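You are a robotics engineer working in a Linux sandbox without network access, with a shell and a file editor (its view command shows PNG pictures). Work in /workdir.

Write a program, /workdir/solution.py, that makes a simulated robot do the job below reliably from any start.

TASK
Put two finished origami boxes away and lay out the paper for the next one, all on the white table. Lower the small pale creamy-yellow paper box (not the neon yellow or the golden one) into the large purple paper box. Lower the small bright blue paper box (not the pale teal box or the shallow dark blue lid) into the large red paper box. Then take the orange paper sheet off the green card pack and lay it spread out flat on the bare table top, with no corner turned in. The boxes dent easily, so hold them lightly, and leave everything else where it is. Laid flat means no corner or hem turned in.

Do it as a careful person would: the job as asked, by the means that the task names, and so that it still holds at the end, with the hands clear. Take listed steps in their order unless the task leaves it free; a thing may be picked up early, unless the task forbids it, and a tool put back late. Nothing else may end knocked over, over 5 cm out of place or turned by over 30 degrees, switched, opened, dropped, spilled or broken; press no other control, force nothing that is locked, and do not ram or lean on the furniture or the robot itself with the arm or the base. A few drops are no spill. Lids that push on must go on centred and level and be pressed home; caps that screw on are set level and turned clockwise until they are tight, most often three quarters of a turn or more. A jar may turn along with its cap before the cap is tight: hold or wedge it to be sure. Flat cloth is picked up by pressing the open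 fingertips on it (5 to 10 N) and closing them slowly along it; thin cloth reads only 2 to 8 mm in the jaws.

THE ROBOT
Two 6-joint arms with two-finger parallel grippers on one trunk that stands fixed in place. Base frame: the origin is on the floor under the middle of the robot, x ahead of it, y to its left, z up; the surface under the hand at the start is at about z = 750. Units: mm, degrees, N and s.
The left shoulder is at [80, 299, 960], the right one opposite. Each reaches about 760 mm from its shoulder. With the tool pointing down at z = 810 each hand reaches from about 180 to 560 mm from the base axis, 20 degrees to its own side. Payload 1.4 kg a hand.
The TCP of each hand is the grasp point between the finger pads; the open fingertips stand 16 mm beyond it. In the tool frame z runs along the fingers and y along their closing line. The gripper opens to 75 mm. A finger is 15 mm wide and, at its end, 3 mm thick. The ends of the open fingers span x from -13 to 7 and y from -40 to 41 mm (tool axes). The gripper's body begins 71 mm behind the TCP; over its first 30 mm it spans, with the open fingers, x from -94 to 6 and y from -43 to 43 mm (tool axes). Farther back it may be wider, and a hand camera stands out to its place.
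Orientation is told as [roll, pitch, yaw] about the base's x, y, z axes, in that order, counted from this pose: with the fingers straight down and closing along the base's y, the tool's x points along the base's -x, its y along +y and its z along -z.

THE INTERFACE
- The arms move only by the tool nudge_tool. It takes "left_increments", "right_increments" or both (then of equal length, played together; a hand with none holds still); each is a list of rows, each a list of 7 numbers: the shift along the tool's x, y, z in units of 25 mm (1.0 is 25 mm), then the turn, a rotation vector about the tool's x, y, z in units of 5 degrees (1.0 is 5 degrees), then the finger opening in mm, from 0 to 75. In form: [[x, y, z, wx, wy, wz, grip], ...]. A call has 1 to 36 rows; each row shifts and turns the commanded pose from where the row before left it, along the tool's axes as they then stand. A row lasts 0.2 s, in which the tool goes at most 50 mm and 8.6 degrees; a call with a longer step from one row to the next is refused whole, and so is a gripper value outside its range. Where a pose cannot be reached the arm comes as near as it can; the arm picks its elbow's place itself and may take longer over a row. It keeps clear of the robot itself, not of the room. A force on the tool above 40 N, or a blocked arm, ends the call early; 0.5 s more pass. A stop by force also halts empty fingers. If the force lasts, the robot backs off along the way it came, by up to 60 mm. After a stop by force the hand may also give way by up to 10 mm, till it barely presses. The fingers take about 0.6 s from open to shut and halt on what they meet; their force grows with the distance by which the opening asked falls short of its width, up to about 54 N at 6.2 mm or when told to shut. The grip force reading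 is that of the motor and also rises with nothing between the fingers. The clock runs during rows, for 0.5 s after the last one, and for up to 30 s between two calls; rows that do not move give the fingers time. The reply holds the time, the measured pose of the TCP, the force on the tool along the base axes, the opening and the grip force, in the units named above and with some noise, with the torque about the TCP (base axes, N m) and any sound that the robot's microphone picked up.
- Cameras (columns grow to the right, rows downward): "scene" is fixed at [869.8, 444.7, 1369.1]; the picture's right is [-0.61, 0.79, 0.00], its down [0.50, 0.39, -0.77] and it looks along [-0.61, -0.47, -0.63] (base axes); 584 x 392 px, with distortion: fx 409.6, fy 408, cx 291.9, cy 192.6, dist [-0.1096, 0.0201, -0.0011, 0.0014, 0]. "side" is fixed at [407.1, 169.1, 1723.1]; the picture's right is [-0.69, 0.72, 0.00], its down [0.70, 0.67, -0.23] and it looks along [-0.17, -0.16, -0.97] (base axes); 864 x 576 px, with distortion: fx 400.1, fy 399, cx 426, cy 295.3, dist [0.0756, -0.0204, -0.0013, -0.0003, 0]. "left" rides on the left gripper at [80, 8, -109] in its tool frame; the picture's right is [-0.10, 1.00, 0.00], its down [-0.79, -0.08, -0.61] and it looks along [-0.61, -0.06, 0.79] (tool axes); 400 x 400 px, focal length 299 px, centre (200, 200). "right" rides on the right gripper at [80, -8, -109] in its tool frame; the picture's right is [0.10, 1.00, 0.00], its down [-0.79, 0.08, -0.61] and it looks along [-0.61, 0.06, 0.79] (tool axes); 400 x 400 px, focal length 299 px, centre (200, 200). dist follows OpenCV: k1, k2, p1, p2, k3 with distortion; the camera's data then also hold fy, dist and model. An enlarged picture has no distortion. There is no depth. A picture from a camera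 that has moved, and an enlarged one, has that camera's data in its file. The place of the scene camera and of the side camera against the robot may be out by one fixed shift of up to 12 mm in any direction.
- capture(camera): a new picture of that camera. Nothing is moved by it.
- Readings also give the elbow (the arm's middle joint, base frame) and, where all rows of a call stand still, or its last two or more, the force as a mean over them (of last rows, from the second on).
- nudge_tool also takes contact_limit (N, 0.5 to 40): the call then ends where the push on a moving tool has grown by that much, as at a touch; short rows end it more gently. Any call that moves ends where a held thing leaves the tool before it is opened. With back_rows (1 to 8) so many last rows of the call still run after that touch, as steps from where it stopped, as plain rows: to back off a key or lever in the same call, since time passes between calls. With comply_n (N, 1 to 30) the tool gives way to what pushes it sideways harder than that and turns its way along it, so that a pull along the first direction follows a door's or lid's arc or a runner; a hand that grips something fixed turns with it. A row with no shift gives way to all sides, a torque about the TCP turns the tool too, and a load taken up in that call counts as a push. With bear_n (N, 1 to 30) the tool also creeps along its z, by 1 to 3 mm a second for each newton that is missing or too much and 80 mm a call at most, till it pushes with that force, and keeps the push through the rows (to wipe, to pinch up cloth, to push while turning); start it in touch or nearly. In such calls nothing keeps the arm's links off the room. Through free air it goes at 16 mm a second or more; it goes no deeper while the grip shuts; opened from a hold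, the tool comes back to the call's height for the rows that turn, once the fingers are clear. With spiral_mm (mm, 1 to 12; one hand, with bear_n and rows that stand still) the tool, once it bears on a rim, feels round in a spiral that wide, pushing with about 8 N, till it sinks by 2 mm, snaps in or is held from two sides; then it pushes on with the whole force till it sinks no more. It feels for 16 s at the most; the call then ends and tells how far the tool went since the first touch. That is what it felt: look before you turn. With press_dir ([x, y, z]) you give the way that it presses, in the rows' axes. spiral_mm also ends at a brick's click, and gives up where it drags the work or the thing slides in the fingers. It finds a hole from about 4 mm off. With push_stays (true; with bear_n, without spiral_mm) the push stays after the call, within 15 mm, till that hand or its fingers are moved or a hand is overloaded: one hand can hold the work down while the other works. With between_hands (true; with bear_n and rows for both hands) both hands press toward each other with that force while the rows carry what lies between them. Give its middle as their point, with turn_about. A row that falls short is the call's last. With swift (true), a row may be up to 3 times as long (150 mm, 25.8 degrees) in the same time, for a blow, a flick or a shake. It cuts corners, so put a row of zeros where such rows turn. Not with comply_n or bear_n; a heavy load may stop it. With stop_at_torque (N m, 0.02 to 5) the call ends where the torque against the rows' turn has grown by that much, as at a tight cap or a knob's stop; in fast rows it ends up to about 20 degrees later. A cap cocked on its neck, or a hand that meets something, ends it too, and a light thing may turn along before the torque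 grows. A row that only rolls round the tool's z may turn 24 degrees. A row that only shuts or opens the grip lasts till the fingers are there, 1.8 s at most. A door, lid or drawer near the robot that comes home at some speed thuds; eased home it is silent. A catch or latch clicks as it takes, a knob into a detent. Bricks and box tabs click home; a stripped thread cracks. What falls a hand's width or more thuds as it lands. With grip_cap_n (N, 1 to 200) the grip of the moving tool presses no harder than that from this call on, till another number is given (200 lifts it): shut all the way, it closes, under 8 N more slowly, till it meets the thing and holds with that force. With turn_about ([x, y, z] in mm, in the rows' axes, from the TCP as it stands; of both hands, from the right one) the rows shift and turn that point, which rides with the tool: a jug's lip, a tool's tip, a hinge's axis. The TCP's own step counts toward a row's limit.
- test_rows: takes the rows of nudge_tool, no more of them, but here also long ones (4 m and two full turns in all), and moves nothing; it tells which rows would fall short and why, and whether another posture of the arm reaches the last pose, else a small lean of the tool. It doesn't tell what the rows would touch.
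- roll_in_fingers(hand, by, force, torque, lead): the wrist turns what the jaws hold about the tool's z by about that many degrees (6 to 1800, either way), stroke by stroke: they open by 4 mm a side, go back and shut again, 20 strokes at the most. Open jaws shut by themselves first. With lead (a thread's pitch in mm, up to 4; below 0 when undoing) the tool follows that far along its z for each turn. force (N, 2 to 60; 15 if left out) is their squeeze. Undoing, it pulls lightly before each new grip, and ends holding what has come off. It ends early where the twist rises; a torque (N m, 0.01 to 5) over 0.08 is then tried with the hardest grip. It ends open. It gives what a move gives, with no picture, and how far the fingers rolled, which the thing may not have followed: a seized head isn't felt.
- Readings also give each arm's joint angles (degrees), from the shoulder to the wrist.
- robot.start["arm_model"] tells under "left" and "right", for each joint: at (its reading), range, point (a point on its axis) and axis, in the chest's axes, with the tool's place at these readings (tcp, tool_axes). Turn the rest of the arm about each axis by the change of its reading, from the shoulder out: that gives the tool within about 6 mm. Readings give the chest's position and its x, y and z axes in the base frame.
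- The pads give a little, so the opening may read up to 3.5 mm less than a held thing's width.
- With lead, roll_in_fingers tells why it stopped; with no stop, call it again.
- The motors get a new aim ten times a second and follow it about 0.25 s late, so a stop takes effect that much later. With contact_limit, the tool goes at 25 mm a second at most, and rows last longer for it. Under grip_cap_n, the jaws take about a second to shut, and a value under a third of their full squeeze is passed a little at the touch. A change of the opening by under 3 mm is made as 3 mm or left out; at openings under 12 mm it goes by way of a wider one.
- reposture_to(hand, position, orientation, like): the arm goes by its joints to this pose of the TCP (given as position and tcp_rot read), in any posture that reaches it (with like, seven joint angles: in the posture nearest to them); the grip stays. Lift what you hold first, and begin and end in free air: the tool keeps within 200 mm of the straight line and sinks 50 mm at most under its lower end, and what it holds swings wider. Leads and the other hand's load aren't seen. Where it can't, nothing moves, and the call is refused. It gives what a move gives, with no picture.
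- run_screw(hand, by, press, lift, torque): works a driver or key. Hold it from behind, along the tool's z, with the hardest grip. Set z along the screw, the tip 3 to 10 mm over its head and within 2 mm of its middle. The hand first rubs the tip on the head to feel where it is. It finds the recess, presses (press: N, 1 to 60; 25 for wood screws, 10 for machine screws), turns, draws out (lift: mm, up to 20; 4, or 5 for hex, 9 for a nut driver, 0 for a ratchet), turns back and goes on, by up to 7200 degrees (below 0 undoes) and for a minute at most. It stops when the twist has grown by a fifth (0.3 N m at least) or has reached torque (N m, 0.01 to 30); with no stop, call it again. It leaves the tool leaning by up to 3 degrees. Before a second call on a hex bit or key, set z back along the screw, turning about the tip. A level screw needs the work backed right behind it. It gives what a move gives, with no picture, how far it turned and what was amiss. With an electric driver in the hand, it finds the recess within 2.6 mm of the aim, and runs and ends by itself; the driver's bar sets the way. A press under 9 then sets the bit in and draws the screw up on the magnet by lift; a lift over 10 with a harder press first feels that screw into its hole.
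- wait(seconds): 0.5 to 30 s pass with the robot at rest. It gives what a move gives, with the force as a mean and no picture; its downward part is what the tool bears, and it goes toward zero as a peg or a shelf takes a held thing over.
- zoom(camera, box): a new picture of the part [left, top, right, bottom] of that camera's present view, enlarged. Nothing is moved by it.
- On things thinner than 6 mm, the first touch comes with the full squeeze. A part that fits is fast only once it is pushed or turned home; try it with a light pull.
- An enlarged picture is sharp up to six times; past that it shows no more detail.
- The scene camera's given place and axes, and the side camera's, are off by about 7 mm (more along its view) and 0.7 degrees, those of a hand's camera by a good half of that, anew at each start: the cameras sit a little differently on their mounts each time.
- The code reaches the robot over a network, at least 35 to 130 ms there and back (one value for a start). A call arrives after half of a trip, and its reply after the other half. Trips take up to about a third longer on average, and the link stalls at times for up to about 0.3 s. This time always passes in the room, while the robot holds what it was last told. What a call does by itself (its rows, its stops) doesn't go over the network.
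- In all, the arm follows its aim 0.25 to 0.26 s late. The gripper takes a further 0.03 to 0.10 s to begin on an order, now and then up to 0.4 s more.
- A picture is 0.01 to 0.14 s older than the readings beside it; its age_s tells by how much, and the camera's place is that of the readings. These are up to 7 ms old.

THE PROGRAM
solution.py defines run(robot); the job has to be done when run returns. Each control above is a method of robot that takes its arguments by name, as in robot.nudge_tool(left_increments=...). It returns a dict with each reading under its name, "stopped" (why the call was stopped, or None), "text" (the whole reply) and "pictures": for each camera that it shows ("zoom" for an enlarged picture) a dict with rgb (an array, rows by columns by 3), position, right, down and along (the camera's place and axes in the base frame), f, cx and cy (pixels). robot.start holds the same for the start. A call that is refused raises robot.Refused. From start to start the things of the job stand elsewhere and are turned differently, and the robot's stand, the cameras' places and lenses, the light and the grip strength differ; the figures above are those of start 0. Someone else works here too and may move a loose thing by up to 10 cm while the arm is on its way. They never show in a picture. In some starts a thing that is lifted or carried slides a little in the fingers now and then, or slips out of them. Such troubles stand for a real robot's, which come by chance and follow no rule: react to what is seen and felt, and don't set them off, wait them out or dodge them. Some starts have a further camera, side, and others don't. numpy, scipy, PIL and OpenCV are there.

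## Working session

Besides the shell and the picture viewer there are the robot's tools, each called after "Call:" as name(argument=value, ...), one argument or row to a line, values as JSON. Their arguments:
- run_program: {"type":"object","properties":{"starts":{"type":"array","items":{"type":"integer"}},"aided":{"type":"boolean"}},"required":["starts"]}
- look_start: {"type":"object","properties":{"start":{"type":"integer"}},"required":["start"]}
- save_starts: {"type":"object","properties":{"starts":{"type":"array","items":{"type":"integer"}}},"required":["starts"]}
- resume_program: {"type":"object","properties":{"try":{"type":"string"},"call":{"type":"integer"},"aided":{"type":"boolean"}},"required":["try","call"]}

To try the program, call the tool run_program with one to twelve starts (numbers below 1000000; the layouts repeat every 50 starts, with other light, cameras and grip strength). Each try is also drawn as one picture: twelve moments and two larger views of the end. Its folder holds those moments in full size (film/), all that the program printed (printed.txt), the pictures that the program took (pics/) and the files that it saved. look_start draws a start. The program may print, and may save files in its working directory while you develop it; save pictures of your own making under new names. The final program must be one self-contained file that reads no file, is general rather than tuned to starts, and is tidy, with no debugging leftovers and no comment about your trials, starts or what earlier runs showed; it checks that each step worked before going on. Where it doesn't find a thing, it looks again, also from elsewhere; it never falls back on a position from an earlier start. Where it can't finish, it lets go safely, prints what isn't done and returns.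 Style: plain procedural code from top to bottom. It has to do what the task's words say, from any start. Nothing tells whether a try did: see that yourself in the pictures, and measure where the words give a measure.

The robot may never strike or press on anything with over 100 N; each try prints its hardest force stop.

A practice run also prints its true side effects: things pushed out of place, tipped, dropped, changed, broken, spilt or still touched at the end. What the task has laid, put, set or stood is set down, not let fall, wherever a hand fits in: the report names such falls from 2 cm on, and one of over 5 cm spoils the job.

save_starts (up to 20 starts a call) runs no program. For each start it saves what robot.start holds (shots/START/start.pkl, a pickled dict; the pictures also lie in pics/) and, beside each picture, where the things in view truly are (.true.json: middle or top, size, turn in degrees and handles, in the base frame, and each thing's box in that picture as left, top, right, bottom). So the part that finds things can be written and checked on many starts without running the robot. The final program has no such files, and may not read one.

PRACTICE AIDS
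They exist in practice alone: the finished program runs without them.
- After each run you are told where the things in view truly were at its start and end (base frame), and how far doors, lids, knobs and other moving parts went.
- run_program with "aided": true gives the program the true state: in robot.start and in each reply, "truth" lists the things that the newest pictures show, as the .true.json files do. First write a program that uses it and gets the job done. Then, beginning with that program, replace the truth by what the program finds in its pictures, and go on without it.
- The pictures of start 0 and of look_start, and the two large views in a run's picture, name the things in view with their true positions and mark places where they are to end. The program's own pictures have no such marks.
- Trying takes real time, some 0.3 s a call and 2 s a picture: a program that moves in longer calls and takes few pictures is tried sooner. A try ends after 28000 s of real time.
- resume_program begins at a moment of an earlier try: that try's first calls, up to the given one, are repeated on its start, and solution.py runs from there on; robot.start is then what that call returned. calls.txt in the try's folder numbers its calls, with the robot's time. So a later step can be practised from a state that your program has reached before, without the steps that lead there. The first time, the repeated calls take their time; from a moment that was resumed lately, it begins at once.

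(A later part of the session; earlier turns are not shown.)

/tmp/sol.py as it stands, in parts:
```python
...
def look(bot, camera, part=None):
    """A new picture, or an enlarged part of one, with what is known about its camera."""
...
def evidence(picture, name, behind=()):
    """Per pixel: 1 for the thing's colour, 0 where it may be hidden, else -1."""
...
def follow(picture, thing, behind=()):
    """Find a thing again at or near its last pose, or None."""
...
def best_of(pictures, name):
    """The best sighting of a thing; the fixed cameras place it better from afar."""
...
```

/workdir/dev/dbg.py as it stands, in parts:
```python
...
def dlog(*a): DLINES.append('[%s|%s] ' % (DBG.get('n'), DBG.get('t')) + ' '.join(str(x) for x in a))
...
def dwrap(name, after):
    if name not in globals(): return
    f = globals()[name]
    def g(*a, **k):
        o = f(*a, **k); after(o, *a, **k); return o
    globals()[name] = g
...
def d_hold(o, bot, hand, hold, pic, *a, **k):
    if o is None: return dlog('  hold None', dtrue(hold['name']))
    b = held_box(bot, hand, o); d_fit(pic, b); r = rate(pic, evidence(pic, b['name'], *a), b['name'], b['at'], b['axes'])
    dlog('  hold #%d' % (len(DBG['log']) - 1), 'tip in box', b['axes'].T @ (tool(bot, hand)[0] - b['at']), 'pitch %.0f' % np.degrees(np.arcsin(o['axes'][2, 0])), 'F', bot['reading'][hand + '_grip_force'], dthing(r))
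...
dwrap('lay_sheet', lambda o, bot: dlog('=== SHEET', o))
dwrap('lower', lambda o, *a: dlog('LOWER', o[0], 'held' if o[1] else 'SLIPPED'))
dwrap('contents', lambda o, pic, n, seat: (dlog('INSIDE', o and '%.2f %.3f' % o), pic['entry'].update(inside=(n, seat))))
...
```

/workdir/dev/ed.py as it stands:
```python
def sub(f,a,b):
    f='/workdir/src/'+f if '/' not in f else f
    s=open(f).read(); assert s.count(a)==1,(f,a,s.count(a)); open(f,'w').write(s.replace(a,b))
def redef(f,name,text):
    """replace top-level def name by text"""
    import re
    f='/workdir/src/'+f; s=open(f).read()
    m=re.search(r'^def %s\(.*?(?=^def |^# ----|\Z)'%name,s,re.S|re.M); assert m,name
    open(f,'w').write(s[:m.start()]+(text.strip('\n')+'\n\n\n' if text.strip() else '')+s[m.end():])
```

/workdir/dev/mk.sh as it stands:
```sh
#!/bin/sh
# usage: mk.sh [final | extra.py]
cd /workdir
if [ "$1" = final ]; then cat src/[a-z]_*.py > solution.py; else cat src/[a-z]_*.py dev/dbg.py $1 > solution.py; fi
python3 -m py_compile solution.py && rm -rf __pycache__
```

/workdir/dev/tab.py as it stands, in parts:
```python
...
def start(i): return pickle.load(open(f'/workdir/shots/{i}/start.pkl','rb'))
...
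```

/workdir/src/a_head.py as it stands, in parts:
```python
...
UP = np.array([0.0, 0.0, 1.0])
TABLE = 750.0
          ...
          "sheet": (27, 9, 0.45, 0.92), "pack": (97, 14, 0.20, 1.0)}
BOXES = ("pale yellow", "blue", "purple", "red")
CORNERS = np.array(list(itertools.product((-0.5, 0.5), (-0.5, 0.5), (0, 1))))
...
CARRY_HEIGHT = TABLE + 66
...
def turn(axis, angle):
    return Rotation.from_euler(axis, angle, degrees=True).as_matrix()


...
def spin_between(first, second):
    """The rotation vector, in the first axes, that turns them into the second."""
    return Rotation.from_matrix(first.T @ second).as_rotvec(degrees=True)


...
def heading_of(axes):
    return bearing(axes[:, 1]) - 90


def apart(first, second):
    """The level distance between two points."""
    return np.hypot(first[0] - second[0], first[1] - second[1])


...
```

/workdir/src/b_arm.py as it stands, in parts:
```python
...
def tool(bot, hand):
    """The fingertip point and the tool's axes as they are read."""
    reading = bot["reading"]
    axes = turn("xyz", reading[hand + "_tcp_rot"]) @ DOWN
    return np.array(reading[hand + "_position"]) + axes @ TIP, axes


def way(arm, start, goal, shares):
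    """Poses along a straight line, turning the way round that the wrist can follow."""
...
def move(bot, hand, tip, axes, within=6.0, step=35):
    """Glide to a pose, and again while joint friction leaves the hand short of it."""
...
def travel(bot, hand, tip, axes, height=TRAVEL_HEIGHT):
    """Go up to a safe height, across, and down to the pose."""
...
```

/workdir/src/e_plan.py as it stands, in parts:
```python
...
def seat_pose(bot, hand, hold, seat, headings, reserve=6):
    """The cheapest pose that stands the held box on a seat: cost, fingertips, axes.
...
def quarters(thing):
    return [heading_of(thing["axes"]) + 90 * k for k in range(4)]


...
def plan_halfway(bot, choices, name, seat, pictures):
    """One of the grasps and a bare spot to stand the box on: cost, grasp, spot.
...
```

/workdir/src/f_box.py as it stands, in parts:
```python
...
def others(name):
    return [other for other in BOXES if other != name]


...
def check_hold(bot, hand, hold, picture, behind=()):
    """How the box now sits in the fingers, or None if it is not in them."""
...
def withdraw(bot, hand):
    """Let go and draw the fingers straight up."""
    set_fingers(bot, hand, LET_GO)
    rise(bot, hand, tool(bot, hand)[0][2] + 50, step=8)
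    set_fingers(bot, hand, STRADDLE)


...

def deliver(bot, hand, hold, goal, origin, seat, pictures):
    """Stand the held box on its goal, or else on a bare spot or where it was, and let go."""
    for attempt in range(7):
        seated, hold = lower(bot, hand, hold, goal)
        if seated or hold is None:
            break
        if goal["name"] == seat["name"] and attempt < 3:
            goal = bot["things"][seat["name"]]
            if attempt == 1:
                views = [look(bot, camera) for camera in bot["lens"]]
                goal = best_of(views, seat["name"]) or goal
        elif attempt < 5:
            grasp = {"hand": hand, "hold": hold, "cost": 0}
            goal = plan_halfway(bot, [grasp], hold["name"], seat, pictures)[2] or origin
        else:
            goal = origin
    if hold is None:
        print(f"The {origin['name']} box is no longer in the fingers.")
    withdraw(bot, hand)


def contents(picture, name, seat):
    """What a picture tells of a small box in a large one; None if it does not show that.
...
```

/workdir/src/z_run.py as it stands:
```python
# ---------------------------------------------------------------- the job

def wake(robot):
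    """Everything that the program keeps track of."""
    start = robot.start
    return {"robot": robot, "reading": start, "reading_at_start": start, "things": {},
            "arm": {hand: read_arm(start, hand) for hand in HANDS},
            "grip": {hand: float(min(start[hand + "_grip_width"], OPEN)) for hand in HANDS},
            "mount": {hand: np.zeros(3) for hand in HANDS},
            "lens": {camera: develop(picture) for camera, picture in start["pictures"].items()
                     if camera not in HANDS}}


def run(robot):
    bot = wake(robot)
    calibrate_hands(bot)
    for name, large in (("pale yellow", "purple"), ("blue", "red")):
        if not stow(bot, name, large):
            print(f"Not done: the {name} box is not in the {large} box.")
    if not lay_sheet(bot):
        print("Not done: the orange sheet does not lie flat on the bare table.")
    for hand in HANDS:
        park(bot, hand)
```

```bash
cd /workdir && python3 - <<'E'
import sys; sys.path.insert(0,'dev')
from ed import *
redef('f_box.py','lower','''def line_up(bot, hand, hold, seat):
    """Carry the held box to just above its seat, steering by the hand's camera.

    The seat is a large box, or a bare spot named after the held box. Returns how the box
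    is held (None if it has slipped out) and the seat as last seen (None if not reached).
    """
    boxed = seat["name"] != hold["name"]
    _, tip, axes = seat_pose(bot, hand, hold, seat, quarters(seat), reserve=0)
    if tip is None:
        return hold, None
    hover = tip + UP * (CARRY_HEIGHT - TABLE) - axes[:, 2] * [50, 50, 0]
    going = travel(bot, hand, hover, axes, hover[2] - 6)
    for step, height in enumerate([50] + 5 * [43] + [None]):
        picture = look(bot, hand)
        hold = check_hold(bot, hand, hold, picture)
        if hold is None or not going:
            return hold, None
        if boxed:
            seen = follow(picture, seat, behind=others(seat["name"]))
            bot["things"][seat["name"]] = seen or seat
            if seen is None or apart(seen["at"], seat["at"]) > (15 if step else 45):
                return hold, None
            seat = seen
        _, tip, axes = seat_pose(bot, hand, hold, seat, [heading_of(axes)], reserve=0)
        if tip is None:
            return hold, None
        here, turned = tool(bot, hand)
        true = apart(here, tip) < 3 and np.linalg.norm(spin_between(turned, axes)) < 4
        if height is None or (step > 1 and true):
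            return hold, seat
        going = move(bot, hand, tip + UP * height, axes, 2.0, step=8)


def set_down(bot, hand, hold, seat):
    """Lower the box from just above its seat, with a look on the way.

    If it may have slipped, the fingers end higher, so as not to press on its rim.
    """
    heading = heading_of(tool(bot, hand)[1])
    _, tip, axes = seat_pose(bot, hand, hold, seat, [heading], reserve=0)
    going = move(bot, hand, tip + UP * 20, axes, 2.0, step=8)
    hold = check_hold(bot, hand, hold, look(bot, hand), behind=LARGE)
    if hold:
        cost, *pose = seat_pose(bot, hand, hold, seat, [heading], reserve=0)
        tip, axes = pose if np.isfinite(cost) else (tip, axes)
    move(bot, hand, tip + UP * (0 if going and hold else 12), axes, 2.0, step=8)
''')
redef('f_box.py','deliver','''def deliver(bot, hand, hold, goal, origin, seat, pictures):
    """Stand the held box on its goal, or else on a bare spot or where it was, and let go."""
    for attempt in range(7):
        hold, reached = line_up(bot, hand, hold, goal)
        if hold is None:
            print(f"The {origin['name']} box is no longer in the fingers.")
            break
        if reached:
            set_down(bot, hand, hold, reached)
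            break
        if goal["name"] == seat["name"] and attempt < 3:
            goal = bot["things"][seat["name"]]
            if attempt == 1:
                views = [look(bot, camera) for camera in bot["lens"]]
                goal = best_of(views, seat["name"]) or goal
        elif attempt < 5:
            grasp = {"hand": hand, "hold": hold, "cost": 0}
            goal = plan_halfway(bot, [grasp], hold["name"], seat, pictures)[2] or origin
        else:
            goal = origin
    withdraw(bot, hand)
''')
sub('a_head.py','''BOXES = ("pale yellow", "blue", "purple", "red")''','''SMALL, LARGE = ("pale yellow", "blue"), ("purple", "red")
BOXES = SMALL + LARGE''')
sub('z_run.py','''(("pale yellow", "purple"), ("blue", "red")):''','''zip(SMALL, LARGE):''')
sub('dev/dbg.py','''dwrap('lower', lambda o, *a: dlog('LOWER', o[0], 'held' if o[1] else 'SLIPPED'))''','''dwrap('line_up', lambda o, *a: dlog('LOWER', o[1] is not None, 'held' if o[0] else 'SLIPPED'))''')
sub('dev/dbg.py','''evidence(pic, b['name'], *a)''','''evidence(pic, b['name'], *a, **k)''')
E
grep -c "hold None" runs/02[2-9]_*/dbg.txt runs/03[1-3]_*/dbg.txt | grep -v ":0"
```

```text
runs/023_start105/dbg.txt:1
runs/031_start1027/dbg.txt:1
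```

```bash
cd /workdir && cat > dev/e14.py <<'E'
# no side camera; the first belief of each box is up to 10 cm off (as if it was moved afterwards)
_wake, _find = wake, find
MOVED = {'done': set()}
def wake(robot):
    bot = _wake(robot); bot['lens'].pop('side', None)
    MOVED['rng'] = np.random.default_rng(int(abs(sum(robot.start['pictures']['scene']['position']) * 1000)))
    return bot
def find(bot, name, pictures):
    t = _find(bot, name, pictures); r = MOVED['rng']
    if t and name in BOXES and name not in MOVED['done']:
        MOVED['done'].add(name)
        if r.random() < 0.6:
            off = turn('z', r.uniform(0, 360))[:, 0] * r.uniform(40, 100)
            t = dict(t, at=t['at'] + off, axes=turn('z', r.uniform(-30, 30)) @ t['axes']); dlog('=== MOVED', name, off)
    return t
E
sh dev/mk.sh dev/e14.py; cat dev/s.sh
```

```text
#!/bin/sh
# usage: s.sh prefix  -> short summary of each run
for d in /workdir/runs/$1*; do echo "## $(basename $d)"; cat $d/printed.txt | cut -c1-150 | head -8; grep -E "===|PLAN|STROKE|MAP|LOWER|STOWED|LIFT|APPROACH|HEARD|STOPPED" $d/dbg.txt | sed -e 's/array//g' -e 's/  */ /g' -e 's/\[\([0-9]*\)|\([0-9]*\)\.[0-9]\]/\1|\2/' | cut -c1-110 | head -${2:-40} | tr '\n' ';'; echo; done
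```

Call:
run_program(
  starts=[320,323,335,337,338,339,345,357],
  aided=true,
)

```text
start 320: the program ran to its end; ended at 328 s after 195 calls; force stops 0; side effects: none; picture: runs/037_start320/film.png
truly, at the start (base frame, mm): pale yellow paper box middle [652.0, 231.0, 788.0], turned -65.0 degrees; purple large paper box middle [413.0, 338.0, 768.0], turned -137.0 degrees; blue paper box middle [616.0, 233.0, 763.0], turned -64.0 degrees; red large paper box middle [300.0, 162.0, 768.0], turned 84.0 degrees; orange paper sheet middle [410.0, -80.0, 763.0], its own corners [[330.0, -10.0, 763.0], [340.0, -160.0, 763.0], [490.0, -150.0, 763.0], [480.0, 0.0, 763.0]], 100% lying open; white craft table top [540.0, 0.0, 750.0], turned -90.0 degrees; sealed card pack middle [410.0, -80.0, 756.0], turned -90.0 degrees; coat button middle [555.0, 420.0, 752.0], turned -24.0 degrees; coat button middle [580.0, 360.0, 752.0], turned -61.0 degrees; coat button middle [540.0, 500.0, 752.0], turned -19.0 degrees; coat button middle [590.0, 470.0, 752.0], turned -40.0 degrees; pale green paper sheet middle [620.0, 0.0, 751.0], its own corners [[548.0, 78.0, 752.0], [542.0, -72.0, 754.0], [691.0, -78.0, 750.0], [698.0, 72.0, 750.0]], 100% lying open; coat button middle [620.0, 410.0, 752.0], turned -77.0 degrees; eraser middle [580.0, 560.0, 756.0], turned -70.0 degrees; coat button middle [660.0, 360.0, 752.0], turned -3.0 degrees
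truly, at the end (base frame, mm): pale yellow paper box middle [407.0, 337.0, 764.0], turned -138.0 degrees; purple large paper box middle [414.0, 342.0, 768.0], turned -139.0 degrees; blue paper box middle [293.0, 164.0, 764.0], turned 178.0 degrees; red large paper box middle [300.0, 162.0, 768.0], turned 84.0 degrees; orange paper sheet middle [385.0, -321.0, 750.0], its own corners [[299.0, -258.0, 750.0], [322.0, -406.0, 750.0], [471.0, -383.0, 750.0], [448.0, -235.0, 750.0]], 100% lying open; white craft table top [540.0, 0.0, 750.0], turned -90.0 degrees; coat button middle [540.0, 500.0, 752.0], turned -19.0 degrees; coat button middle [555.0, 420.0, 752.0], turned -24.0 degrees; coat button middle [580.0, 360.0, 752.0], turned -61.0 degrees; coat button middle [590.0, 470.0, 752.0], turned -40.0 degrees

start 323: the program ran to its end; ended at 311 s after 175 calls; force stops 0; side effects: none; picture: runs/037_start323/film.png
truly, at the start (base frame, mm): pale yellow paper box middle [602.0, 231.0, 788.0], turned -65.0 degrees; purple large paper box middle [447.0, 296.0, 768.0], turned 45.0 degrees; blue paper box middle [566.0, 233.0, 763.0], turned -64.0 degrees; red large paper box middle [309.0, 132.0, 768.0], turned 136.0 degrees; orange paper sheet middle [360.0, -80.0, 763.0], its own corners [[280.0, -10.0, 763.0], [290.0, -160.0, 763.0], [440.0, -150.0, 763.0], [430.0, 0.0, 763.0]], 100% lying open; white craft table top [490.0, 0.0, 750.0], turned -90.0 degrees; sealed card pack middle [360.0, -80.0, 756.0], turned -90.0 degrees; coat button middle [530.0, 360.0, 752.0], turned -61.0 degrees; coat button middle [505.0, 420.0, 752.0], turned -24.0 degrees; pale green paper sheet middle [570.0, 0.0, 751.0], its own corners [[498.0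, 78.0, 752.0], [492.0, -72.0, 754.0], [641.0, -78.0, 750.0], [648.0, 72.0, 750.0]], 100% lying open; coat button middle [570.0, 410.0, 752.0], turned -77.0 degrees; coat button middle [490.0, 500.0, 752.0], turned -19.0 degrees; coat button middle [610.0, 360.0, 752.0], turned -3.0 degrees; coat button middle [540.0, 470.0, 752.0], turned -40.0 degrees; neon yellow paper box middle [645.0, 212.0, 763.0], turned -62.0 degrees; coat button middle [600.0, 465.0, 752.0], turned -56.0 degrees
truly, at the end (base frame, mm): pale yellow paper box middle [445.0, 292.0, 764.0], turned -46.0 degrees; purple large paper box middle [444.0, 297.0, 768.0], turned 44.0 degrees; blue paper box middle [303.0, 134.0, 764.0], turned 48.0 degrees; red large paper box middle [310.0, 131.0, 768.0], turned 137.0 degrees; orange paper sheet middle [313.0, -305.0, 750.0], its own corners [[231.0, -237.0, 750.0], [245.0, -386.0, 750.0], [394.0, -373.0, 750.0], [381.0, -223.0, 750.0]], 100% lying open; white craft table top [490.0, 0.0, 750.0], turned -90.0 degrees; coat button middle [490.0, 500.0, 752.0], turned -19.0 degrees; coat button middle [505.0, 420.0, 752.0], turned -24.0 degrees; coat button middle [530.0, 360.0, 752.0], turned -61.0 degrees; coat button middle [540.0, 470.0, 752.0], turned -40.0 degrees; eraser middle [530.0, 560.0, 756.0], turned -70.0 degrees; coat button middle [570.0, 410.0, 752.0], turned -77.0 degrees

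start 335: the program ran to its end; ended at 308 s after 166 calls; force stops 0; side effects: none; picture: runs/037_start335/film.png
truly, at the start (base frame, mm): pale yellow paper box middle [624.0, -226.0, 788.0], turned -110.0 degrees; purple large paper box middle [468.0, 110.0, 768.0], turned 101.0 degrees; blue paper box middle [600.0, -200.0, 763.0], turned -109.0 degrees; red large paper box middle [469.0, -64.0, 768.0], turned -136.0 degrees; orange paper sheet middle [233.0, -276.0, 763.0], its own corners [[226.0, -170.0, 763.0], [128.0, -283.0, 763.0], [241.0, -382.0, 763.0], [339.0, -268.0, 763.0]], 100% lying open; white craft table top [382.0, -311.0, 750.0], turned -135.0 degrees; sealed card pack middle [233.0, -276.0, 756.0], turned -135.0 degrees; pale green paper sheet middle [438.0, -367.0, 751.0], its own corners [[443.0, -261.0, 752.0], [332.0, -363.0, 754.0], [433.0, -473.0, 750.0], [544.0, -372.0, 750.0]], 100% lying open; golden yellow paper box middle [476.0, -521.0, 763.0], turned -180.0 degrees; pale teal paper box middle [582.0, -423.0, 788.0], turned -93.0 degrees; bone folder middle [230.0, -590.0, 753.0], turned -51.0 degrees; green paper box middle [549.0, -453.0, 763.0], turned -166.0 degrees; hot pink paper box middle [606.0, -381.0, 763.0], turned -152.0 degrees; neon yellow paper box middle [642.0, -271.0, 763.0], turned -107.0 degrees
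truly, at the end (base frame, mm): pale yellow paper box middle [463.0, 103.0, 764.0], turned -76.0 degrees; purple large paper box middle [466.0, 104.0, 768.0], turned 105.0 degrees; blue paper box middle [465.0, -66.0, 764.0], turned -47.0 degrees; red large paper box middle [469.0, -66.0, 768.0], turned -136.0 degrees; orange paper sheet middle [305.0, -481.0, 750.0], its own corners [[314.0, -376.0, 750.0], [199.0, -472.0, 750.0], [296.0, -587.0, 750.0], [411.0, -491.0, 750.0]], 100% lying open; white craft table top [382.0, -311.0, 750.0], turned -135.0 degrees; bone folder middle [230.0, -590.0, 753.0], turned -51.0 degrees; sealed card pack middle [233.0, -276.0, 756.0], turned -135.0 degrees; pale green paper sheet middle [438.0, -367.0, 751.0], its own corners [[443.0, -261.0, 752.0], [332.0, -363.0, 754.0], [433.0, -473.0, 750.0], [544.0, -372.0, 750.0]], 100% lying open; golden yellow paper box middle [476.0, -521.0, 763.0], turned -180.0 degrees; rubber stamp middle [318.0, -742.0, 789.0], turned -125.0 degrees; green paper box middle [549.0, -453.0, 763.0], turned -166.0 degrees; pale teal paper box middle [582.0, -423.0, 788.0], turned -93.0 degrees
truly, parts that move: ink pad lid turns from 0 (shut) to 180 (open) degrees: 180 at the start, 180 to 180 on the way, 180 at the end

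start 337: the program ran to its end; ended at 364 s after 188 calls; force stops 0; side effects: none; picture: runs/037_start337/film.png
truly, at the start (base frame, mm): pale yellow paper box middle [602.0, 181.0, 788.0], turned -65.0 degrees; purple large paper box middle [253.0, 166.0, 768.0], turned 168.0 degrees; blue paper box middle [566.0, 183.0, 763.0], turned -64.0 degrees; red large paper box middle [419.0, 187.0, 768.0], turned 47.0 degrees; orange paper sheet middle [360.0, -130.0, 763.0], its own corners [[280.0, -60.0, 763.0], [290.0, -210.0, 763.0], [440.0, -200.0, 763.0], [430.0, -50.0, 763.0]], 100% lying open; white craft table top [490.0, -50.0, 750.0], turned -90.0 degrees; sealed card pack middle [360.0, -130.0, 756.0], turned -90.0 degrees; coat button middle [530.0, 310.0, 752.0], turned -61.0 degrees; coat button middle [505.0, 370.0, 752.0], turned -24.0 degrees; coat button middle [570.0, 360.0, 752.0], turned -77.0 degrees; coat button middle [490.0, 450.0, 752.0], turned -19.0 degrees; coat button middle [610.0, 310.0, 752.0], turned -3.0 degrees; coat button middle [540.0, 420.0, 752.0], turned -40.0 degrees; pale green paper sheet middle [570.0, -50.0, 751.0], its own corners [[498.0, 28.0, 752.0], [492.0, -122.0, 754.0], [641.0, -128.0, 750.0], [648.0, 22.0, 750.0]], 100% lying open; neon yellow paper box middle [646.0, 162.0, 763.0], turned -62.0 degrees; coat button middle [600.0, 415.0, 752.0], turned -56.0 degrees
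truly, at the end (base frame, mm): pale yellow paper box middle [248.0, 171.0, 764.0], turned 169.0 degrees; purple large paper box middle [255.0, 166.0, 768.0], turned 167.0 degrees; blue paper box middle [410.0, 193.0, 764.0], turned 47.0 degrees; red large paper box middle [417.0, 189.0, 768.0], turned 48.0 degrees; orange paper sheet middle [298.0, -339.0, 750.0], its own corners [[219.0, -268.0, 750.0], [227.0, -417.0, 750.0], [377.0, -410.0, 750.0], [369.0, -260.0, 750.0]], 100% lying open; white craft table top [490.0, -50.0, 750.0], turned -90.0 degrees; coat button middle [490.0, 450.0, 752.0], turned -19.0 degrees; coat button middle [505.0, 370.0, 752.0], turned -24.0 degrees; eraser middle [530.0, 510.0, 756.0], turned -70.0 degrees; coat button middle [540.0, 420.0, 752.0], turned -40.0 degrees; coat button middle [530.0, 310.0, 752.0], turned -61.0 degrees; sealed card pack middle [360.0, -130.0, 756.0], turned -90.0 degrees; coat button middle [570.0, 360.0, 752.0], turned -77.0 degrees

start 338: the program ran to its end; ended at 492 s after 249 calls; force stops 0; side effects: none; picture: runs/037_start338/film.png
truly, at the start (base frame, mm): pale yellow paper box middle [602.0, 231.0, 788.0], turned -65.0 degrees; purple large paper box middle [467.0, 247.0, 768.0], turned -170.0 degrees; blue paper box middle [566.0, 233.0, 763.0], turned -64.0 degrees; red large paper box middle [364.0, 137.0, 768.0], turned -26.0 degrees; orange paper sheet middle [360.0, -80.0, 763.0], its own corners [[280.0, -10.0, 763.0], [290.0, -160.0, 763.0], [440.0, -150.0, 763.0], [430.0, 0.0, 763.0]], 100% lying open; white craft table top [490.0, 0.0, 750.0], turned -90.0 degrees; sealed card pack middle [360.0, -80.0, 756.0], turned -90.0 degrees; coat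 button middle [530.0, 360.0, 752.0], turned -61.0 degrees; coat button middle [505.0, 420.0, 752.0], turned -24.0 degrees; pale green paper sheet middle [570.0, 0.0, 751.0], its own corners [[498.0, 78.0, 752.0], [492.0, -72.0, 754.0], [641.0, -78.0, 750.0], [648.0, 72.0, 750.0]], 100% lying open; coat button middle [490.0, 500.0, 752.0], turned -19.0 degrees; coat button middle [570.0, 410.0, 752.0], turned -77.0 degrees; coat button middle [540.0, 470.0, 752.0], turned -40.0 degrees; coat button middle [610.0, 360.0, 752.0], turned -3.0 degrees; neon yellow paper box middle [646.0, 212.0, 763.0], turned -62.0 degrees; coat button middle [600.0, 465.0, 752.0], turned -56.0 degrees
truly, at the end (base frame, mm): pale yellow paper box middle [463.0, 249.0, 764.0], turned -80.0 degrees; purple large paper box middle [466.0, 250.0, 768.0], turned -171.0 degrees; blue paper box middle [364.0, 138.0, 764.0], turned -23.0 degrees; red large paper box middle [363.0, 135.0, 768.0], turned -25.0 degrees; orange paper sheet middle [327.0, -312.0, 750.0], its own corners [[246.0, -244.0, 750.0], [259.0, -393.0, 750.0], [409.0, -380.0, 750.0], [396.0, -231.0, 750.0]], 100% lying open; white craft table top [490.0, 0.0, 750.0], turned -90.0 degrees; coat button middle [490.0, 500.0, 752.0], turned -19.0 degrees; coat button middle [505.0, 420.0, 752.0], turned -24.0 degrees; coat button middle [540.0, 470.0, 752.0], turned -40.0 degrees; coat button middle [530.0, 360.0, 752.0], turned -61.0 degrees; eraser middle [530.0, 560.0, 756.0], turned -70.0 degrees; coat button middle [570.0, 410.0, 752.0], turned -77.0 degrees

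start 339: the program ran to its end; ended at 201 s after 118 calls; force stops 0; side effects: none; picture: runs/037_start339/film.png
truly, at the start (base frame, mm): pale yellow paper box middle [652.0, 281.0, 788.0], turned -65.0 degrees; purple large paper box middle [437.0, 286.0, 768.0], turned -94.0 degrees; blue paper box middle [616.0, 283.0, 763.0], turned -64.0 degrees; red large paper box middle [325.0, 172.0, 768.0], turned -179.0 degrees; orange paper sheet middle [410.0, -30.0, 763.0], its own corners [[330.0, 40.0, 763.0], [340.0, -110.0, 763.0], [490.0, -100.0, 763.0], [480.0, 50.0, 763.0]], 100% lying open; white craft table top [540.0, 50.0, 750.0], turned -90.0 degrees; sealed card pack middle [410.0, -30.0, 756.0], turned -90.0 degrees; coat button middle [580.0, 410.0, 752.0], turned -61.0 degrees; coat button middle [555.0, 470.0, 752.0], turned -24.0 degrees; pale green paper sheet middle [620.0, 50.0, 751.0], its own corners [[548.0, 128.0, 752.0], [542.0, -22.0, 754.0], [691.0, -28.0, 750.0], [698.0, 122.0, 750.0]], 100% lying open; coat button middle [540.0, 550.0, 752.0], turned -19.0 degrees; coat button middle [620.0, 460.0, 752.0], turned -77.0 degrees
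truly, at the end (base frame, mm): pale yellow paper box middle [434.0, 285.0, 764.0], turned -95.0 degrees; purple large paper box middle [436.0, 288.0, 768.0], turned -95.0 degrees; blue paper box middle [318.0, 173.0, 764.0], turned -175.0 degrees; red large paper box middle [325.0, 172.0, 768.0], turned -179.0 degrees; orange paper sheet middle [377.0, -273.0, 750.0], its own corners [[296.0, -204.0, 750.0], [309.0, -354.0, 750.0], [458.0, -341.0, 750.0], [445.0, -191.0, 750.0]], 100% lying open; white craft table top [540.0, 50.0, 750.0], turned -90.0 degrees; coat button middle [555.0, 470.0, 752.0], turned -24.0 degrees; coat button middle [540.0, 550.0, 752.0], turned -19.0 degrees; coat button middle [580.0, 410.0, 752.0], turned -61.0 degrees

start 345: the program ran to its end; ended at 229 s after 132 calls; force stops 0; side effects: none; picture: runs/037_start345/film.png
truly, at the start (base frame, mm): pale yellow paper box middle [589.0, -262.0, 788.0], turned -110.0 degrees; purple large paper box middle [528.0, -54.0, 768.0], turned -157.0 degrees; blue paper box middle [565.0, -235.0, 763.0], turned -109.0 degrees; red large paper box middle [419.0, 34.0, 768.0], turned -27.0 degrees; orange paper sheet middle [198.0, -311.0, 763.0], its own corners [[191.0, -205.0, 763.0], [92.0, -319.0, 763.0], [205.0, -417.0, 763.0], [304.0, -304.0, 763.0]], 100% lying open; white craft table top [346.0, -346.0, 750.0], turned -135.0 degrees; sealed card pack middle [198.0, -311.0, 756.0], turned -135.0 degrees; pale green paper sheet middle [403.0, -403.0, 751.0], its own corners [[407.0, -297.0, 752.0], [297.0, -398.0, 754.0], [398.0, -509.0, 750.0], [509.0, -407.0, 750.0]], 100% lying open; pale teal paper box middle [546.0, -459.0, 788.0], turned -93.0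 degrees; green paper box middle [514.0, -489.0, 763.0], turned -166.0 degrees; golden yellow paper box middle [440.0, -557.0, 763.0], turned -180.0 degrees; hot pink paper box middle [571.0, -416.0, 763.0], turned -152.0 degrees; neon yellow paper box middle [606.0, -307.0, 763.0], turned -107.0 degrees; bone folder middle [194.0, -626.0, 753.0], turned -51.0 degrees; coat button middle [629.0, -120.0, 752.0], turned -106.0 degrees
truly, at the end (base frame, mm): pale yellow paper box middle [527.0, -51.0, 764.0], turned -64.0 degrees; purple large paper box middle [528.0, -57.0, 768.0], turned -156.0 degrees; blue paper box middle [419.0, 37.0, 764.0], turned -29.0 degrees; red large paper box middle [419.0, 34.0, 768.0], turned -27.0 degrees; orange paper sheet middle [369.0, -159.0, 750.0], its own corners [[360.0, -54.0, 750.0], [263.0, -169.0, 750.0], [378.0, -265.0, 750.0], [475.0, -150.0, 750.0]], 100% lying open; white craft table top [346.0, -346.0, 750.0], turned -135.0 degrees; sealed card pack middle [198.0, -311.0, 756.0], turned -135.0 degrees; pale green paper sheet middle [403.0, -403.0, 751.0], its own corners [[407.0, -297.0, 752.0], [297.0, -398.0, 754.0], [398.0, -509.0, 750.0], [509.0, -407.0, 750.0]], 100% lying open; bone folder middle [194.0, -626.0, 753.0], turned -51.0 degrees; golden yellow paper box middle [440.0, -557.0, 763.0], turned -180.0 degrees; pale teal paper box middle [546.0, -459.0, 788.0], turned -93.0 degrees; green paper box middle [514.0, -489.0, 763.0], turned -166.0 degrees; hot pink paper box middle [571.0, -416.0, 763.0], turned -152.0 degrees; rubber stamp middle [283.0, -778.0, 789.0], turned -125.0 degrees

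start 357: the program ran to its end; ended at 368 s after 194 calls; force stops 0; side effects: none; picture: runs/037_start357/film.png
truly, at the start (base frame, mm): pale yellow paper box middle [589.0, -262.0, 788.0], turned -110.0 degrees; purple large paper box middle [413.0, 60.0, 768.0], turned -118.0 degrees; blue paper box middle [565.0, -235.0, 763.0], turned -109.0 degrees; red large paper box middle [429.0, -103.0, 768.0], turned -64.0 degrees; orange paper sheet middle [198.0, -311.0, 763.0], its own corners [[191.0, -205.0, 763.0], [92.0, -319.0, 763.0], [205.0, -417.0, 763.0], [304.0, -304.0, 763.0]], 100% lying open; white craft table top [347.0, -346.0, 750.0], turned -135.0 degrees; sealed card pack middle [198.0, -311.0, 756.0], turned -135.0 degrees; pale green paper sheet middle [403.0, -403.0, 751.0], its own corners [[407.0, -297.0, 752.0], [297.0, -398.0, 754.0], [398.0, -509.0, 750.0], [509.0, -407.0, 750.0]], 100% lying open; pale teal paper box middle [546.0, -458.0, 788.0], turned -93.0 degrees; golden yellow paper box middle [441.0, -557.0, 763.0], turned -180.0 degrees; green paper box middle [514.0, -488.0, 763.0], turned -166.0 degrees; hot pink paper box middle [571.0, -416.0, 763.0], turned -152.0 degrees; bone folder middle [195.0, -626.0, 753.0], turned -51.0 degrees; neon yellow paper box middle [606.0, -306.0, 763.0], turned -107.0 degrees; coat button middle [629.0, -120.0, 752.0], turned -106.0 degrees
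truly, at the end (base frame, mm): pale yellow paper box middle [408.0, 62.0, 764.0], turned -29.0 degrees; purple large paper box middle [406.0, 61.0, 768.0], turned -121.0 degrees; blue paper box middle [428.0, -102.0, 764.0], turned -65.0 degrees; red large paper box middle [429.0, -103.0, 768.0], turned -64.0 degrees; orange paper sheet middle [242.0, -510.0, 750.0], its own corners [[239.0, -404.0, 750.0], [136.0, -513.0, 750.0], [246.0, -616.0, 750.0], [348.0, -506.0, 750.0]], 100% lying open; white craft table top [347.0, -346.0, 750.0], turned -135.0 degrees; sealed card pack middle [198.0, -311.0, 756.0], turned -135.0 degrees; pale green paper sheet middle [403.0, -403.0, 751.0], its own corners [[407.0, -297.0, 752.0], [297.0, -398.0, 754.0], [398.0, -509.0, 750.0], [509.0, -407.0, 750.0]], 100% lying open; bone folder middle [195.0, -626.0, 753.0], turned -51.0 degrees; golden yellow paper box middle [441.0, -557.0, 763.0], turned -180.0 degrees; green paper box middle [514.0, -488.0, 763.0], turned -166.0 degrees; pale teal paper box middle [546.0, -458.0, 788.0], turned -93.0 degrees; hot pink paper box middle [571.0, -416.0, 763.0], turned -152.0 degrees; rubber stamp middle [283.0, -778.0, 789.0], turned -125.0 degrees
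truly, parts that move: ink pad lid turns from 0 (shut) to 180 (open) degrees: 180 at the start, 180 to 180 on the way, 180 at the end
```

View /workdir/runs/037_start357/film.png

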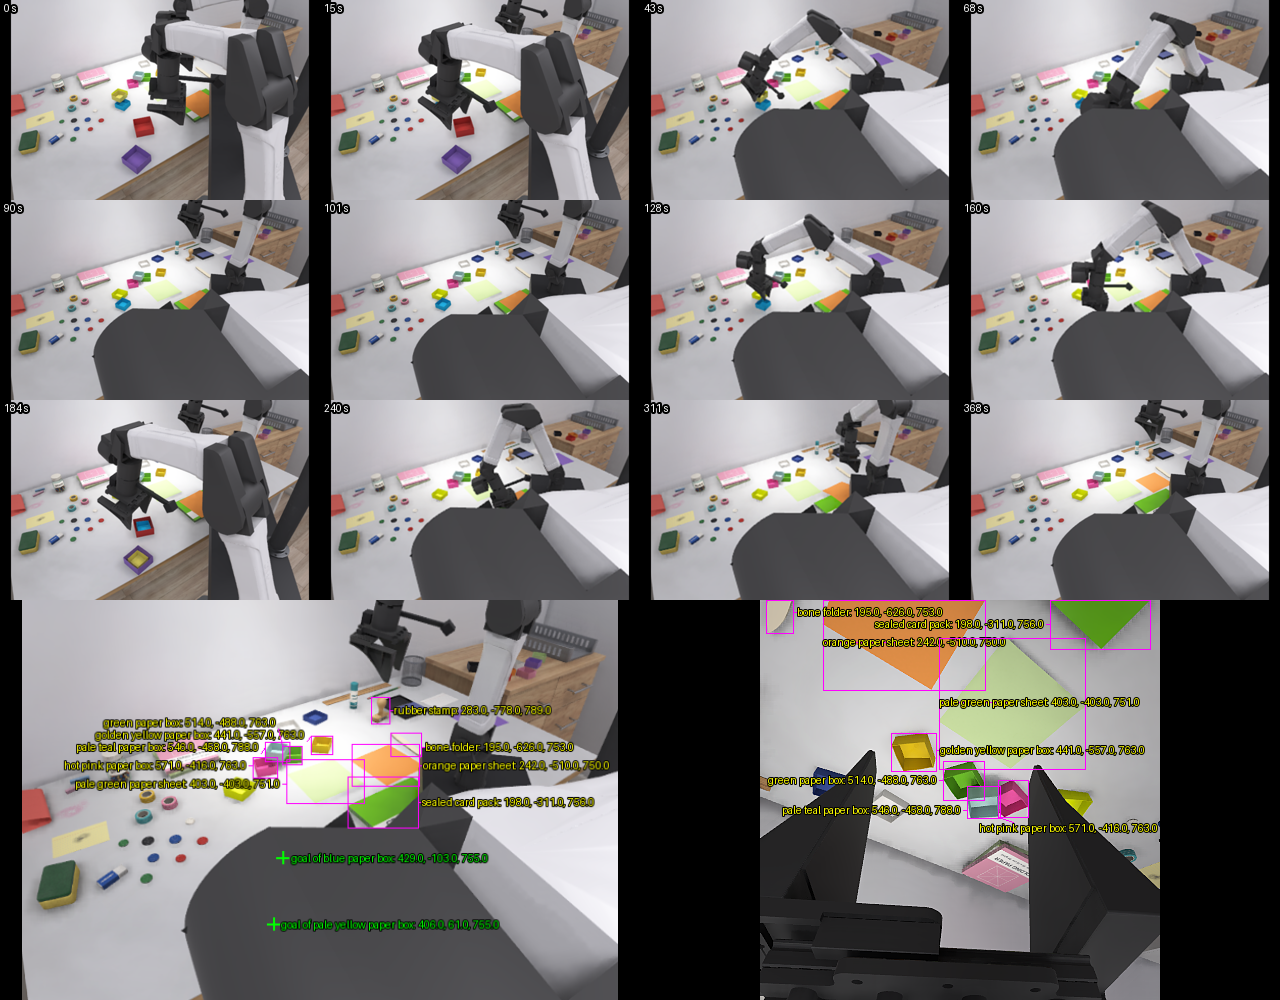

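```bash
cd /workdir && sh dev/s.sh 037_start338 50 | cut -c1-2600; sh dev/s.sh 037_start357 50 | cut -c1-2200
```

```text
## 037_start338
3|9 === MOVED pale yellow [ 81.4 -25.9 0. ];3|9 PLAN pale yellow left h 1 side 1 lean 44 cost 0.88 ('purple', ([468.7, 248. , 763.1]));5|15 APPROACH False False;8|21 PLAN pale yellow left h 25 side 1 lean 24 cost 0.25 ('purple', ([468.7, 248. , 763.2]));25|41 APPROACH True True;34|51 LIFT ok;44|64 LOWER True held;57|81 STOWED True True TRUE [463.0, 249.0] yaw 10 tilt 0 z [751.0, 777.0];57|81 === STOW pale yellow True;58|81 === MOVED blue [ 64.7 -23.5 0. ];58|81 PLAN blue left h 5 side 1 lean 28 cost 0.53 ('red', ([363.6, 141.2, 758.3]));61|88 APPROACH False False;63|94 PLAN blue left h -64 side -1 lean 12 cost 0.06 ('red', ([363.6, 141.2, 758.4]));74|109 APPROACH True True;98|137 LIFT ok;109|150 LOWER True held;154|235 STOWED True True TRUE [364.0, 138.0] yaw -23 tilt 0 z [751.0, 777.0];154|235 === STOW blue True;157|241 MAP room -75.0 best -3.0;157|241 STROKE None;160|249 MAP room -75.0 best -3.0;160|249 STROKE None;164|261 MAP room -75.0 best -3.0;164|261 STROKE None;165|261 MAP room -75.0 best -3.0;165|261 STROKE None;168|274 MAP room -75.0 best -3.0;168|274 STROKE None;171|285 MAP room -75.0 best 6.0;171|285 STROKE None;172|285 MAP room -75.0 best 6.0;172|285 STROKE None;174|290 MAP room -75.0 best 37.5;174|290 STROKE ('right', -45, 0, ([398.4, -26.6, 762.4]), ([ 371.6, -154.9, 762.4]), 15);177|298 STROKE ('right', -45, 0, ([397.7, -11.9, 760.2]), ([ 370.9, -140.1, 760.2]), 15);193|334 MAP room -39.0 best -7.5;193|334 STROKE None;195|343 MAP room -39.0 best 15.0;195|343 STROKE ('right', -45, 0, ([ 268. , -258.2, 754.5]), ([ 279.4, -320.9, 754.5]), 8);200|360 STROKE ('right', -45, 0, ([ 274.5, -250.9, 766.7]), ([ 285.9, -313.5, 766.7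]), 8);217|395 === INSPECT (False, np.False_) TRUE [325.0, -271.0, 750.0] top 750.0 open 1.0 yaw 6;218|395 MAP room 6.0 best 6.0;218|395 STROKE None;221|413 MAP room 6.0 best 10.5;221|413 STROKE None;227|438 MAP room 6.0 best 69.0;227|438 STROKE ('right', -45, 0, ([ 321.2, -268.4, 754. ]), ([ 325.8, -313.1, 754. ]), 6);230|450 STROKE ('right', -45, 0, ([ 330.3, -261.4, 751.9]), ([ 334.9, -306.2, 751.9]), 6);248|487 === INSPECT (np.True_, np.True_) TRUE [327.0, -312.0, 750.0] top 750.0 open 1.0 yaw 5;248|487 === SHEET True;
## 037_start357
7|15 === MOVED purple [82.8 18.2 0. ];7|15 === MOVED pale yellow [-41.8 0.1 0. ];7|15 PLAN pale yellow right h -8 side 1 lean 28 cost 0.31 ('purple', ([485.4, 80.1, 758.6]));10|25 APPROACH True False;10|25 PLAN pale yellow right h -24 side 1 lean 32 cost 0.41 ('purple', ([485.4, 80.1, 758.6]));28|43 APPROACH True True;37|52 LIFT ok;40|57 LOWER False held;53|70 LOWER True held;68|95 STOWED True True TRUE [408.0, 62.0] yaw -29 tilt 0 z [751.0, 777.0];68|95 === STOW pale yellow True;73|106 === MOVED blue [ 28.3 -43.8 0. ];73|106 PLAN blue right h 4 side 1 lean 18 cost 0.17 ('red', ([ 419.3, -107.5, 750.8]));77|118 APPROACH True False;77|118 PLAN blue right h -23 side -1 lean 12 cost 0.12 ('red', ([ 419.3, -107.5, 750.8]));89|130 APPROACH True True;93|135 LIFT ok;106|149 LOWER True held;121|172 STOWED True True TRUE [428.0, -102.0] yaw 25 tilt 0 z [751.0, 777.0];121|172 === STOW blue True;127|183 MAP room -75.0 best -7.5;127|183 STROKE None;129|189 MAP room -75.0 best -7.5;129|189 STROKE None;130|189 MAP room -75.0 best 1.5;130|189 STROKE None;137|215 MAP room -75.0 best 28.5;137|215 STROKE ('right', 0, 25, ([ 196.1, -269.3, 762.6]), ([ 195.8, -377.7, 762.6]), 10);140|226 STROKE ('right', 0, 25, ([ 204.8, -258.4, 762.7]), ([ 204.6, -366.8,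 762.7]), 10);165|298 MAP room -75.0 best -16.5;165|298 STROKE None;166|298 MAP room -75.0 best 28.5;166|298 STROKE ('right', 0, 0, ([ 197. , -491.5, 754.3]), ([ 249.2, -589.8, 754.3]), 13);169|312 STROKE ('right', 0, 0, ([ 194.5, -501. , 761.5]), ([ 246.7, -599.3, 761.5]), 13);193|362 === INSPECT (np.True_, np.True_) TRUE [242.0, -510.0, 750.0] top 750.0 open 1.0 yaw -43;193|362 === SHEET True;
```

```bash
cd /workdir && sh dev/mk.sh final && wc -l solution.py && awk 'length>100{print FILENAME":"FNR": "$0}' src/*.py; python3 -m pyflakes solution.py 2>&1 | head; python3 - <<'E'
import ast,re
s=open('/workdir/solution.py').read()
t=ast.parse(s)
names=[n.name for n in t.body if isinstance(n,ast.FunctionDef)]
for n in t.body:
    if isinstance(n,ast.Assign):
        for x in ast.walk(n.targets[0]):
            if isinstance(x,ast.Name): names.append(x.id)
for n in names:
    c=len(re.findall(r'\b'+n+r'\b',s))
    if c<2: print('unused',n)
for f in t.body:
    if isinstance(f,ast.FunctionDef):
        used={x.id for x in ast.walk(f) if isinstance(x,ast.Name) and isinstance(x.ctx,ast.Load)}
        st={x.id for x in ast.walk(f) if isinstance(x,ast.Name) and isinstance(x.ctx,ast.Store)}|{a.arg for a in f.args.args}
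        u=st-used-{'_'}
        if u: print(f.name,u)
print(len(names)); print(re.findall(r'\n\n\n\n+|[^\n]\n\n?(?:def |# ---)',s)[:20])
E
```

```text
1368 solution.py
src/d_find.py:75:     clear &= (rays @ picture["axes"][:, 2] > 0.5) & (rays[..., 2] < (-0.3 if picture["fixed"] else -0.6))
src/d_find.py:95:                  grow(dull(picture, 0.35, 0.07) if picture["fixed"] else dull(picture, 0.5, 0.16), 3))
src/e_plan.py:86:             cost = grasp["cost"] + seat_pose(bot, grasp["hand"], grasp["hold"], seat, quarters(seat))[0]
src/f_box.py:18:         for pitch, shift in itertools.product((0, -20, 20), ((0, 0, 0), (0, 0, -8), (9, 0, 0), (-9, 0, 0))):
src/f_box.py:21:             other = refine(picture, signs, box["name"], at, swing @ box["axes"], (8, 2, 8, 3, 12, 3))
src/f_box.py:180:     starts = [seat["at"] + seat["axes"] @ (x, y, 1) for x, y in itertools.product((-5, 5), repeat=2)]
src/f_box.py:207:     if np.isfinite(cost) and go_to(bot, hand, seat["at"] + UP * 75 - axes[:, 2] * 25, axes, PRESSING):
src/g_sheet.py:130:                       if (i or j) and 0 <= min(row + i, column + j) <= max(row + i, column + j) <= 2 * middle),
python3.13: No module named pyflakes
unused tilt_of
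134
['y\n\ndef ', 's\n\ndef ', 's\n\ndef ', 's\n\ndef ', 's\n\ndef ', 's\n\ndef ', 's\n\ndef ', 't\n\ndef ', 'b\n\ndef ']
```

```bash
cd /workdir && python3 - <<'E'
import re,glob,numpy as np
out=[]
for d in sorted(glob.glob('runs/02[3-9]_*')+glob.glob('runs/03[1-7]_*')):
    try: L=open(d+'/dbg.txt').read().split('\n')
    except: continue
    first=None; studied=None
    for l in L:
        if ' find sheet' in l: first=None; studied=None
        m=re.search(r'sight #\d+ (\w+) sheet \[([^\]]*)\]',l)
        if m and first is None: first=(m.group(1),np.array(m.group(2).split(),float))
        if 'STROKE (' in l and first is not None and studied is None: studied=True; continue
        m=re.search(r'follow #\d+ sheet \[([^\]]*)\]',l)
        if m and studied is True:
            p=np.array(m.group(1).split(),float); out.append((round(float(np.hypot(*(p-first[1])[:2])),1),first[0],d[5:])); studied=False
out.sort(); v=np.array([o[0] for o in out]); print(len(v),np.percentile(v,[10,50,75,90,100])); print(out[-8:])
E
```

```text
99 [ 7.36 18.9  25.35 47.9  77.9 ]
[(56.9, 'scene', '028_start161'), (57.6, 'scene', '028_start161'), (60.8, 'scene', '028_start161'), (76.2, 'scene', '028_start161'), (76.9, 'scene', '028_start161'), (77.0, 'scene', '028_start161'), (77.2, 'scene', '028_start161'), (77.9, 'scene', '028_start161')]
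```

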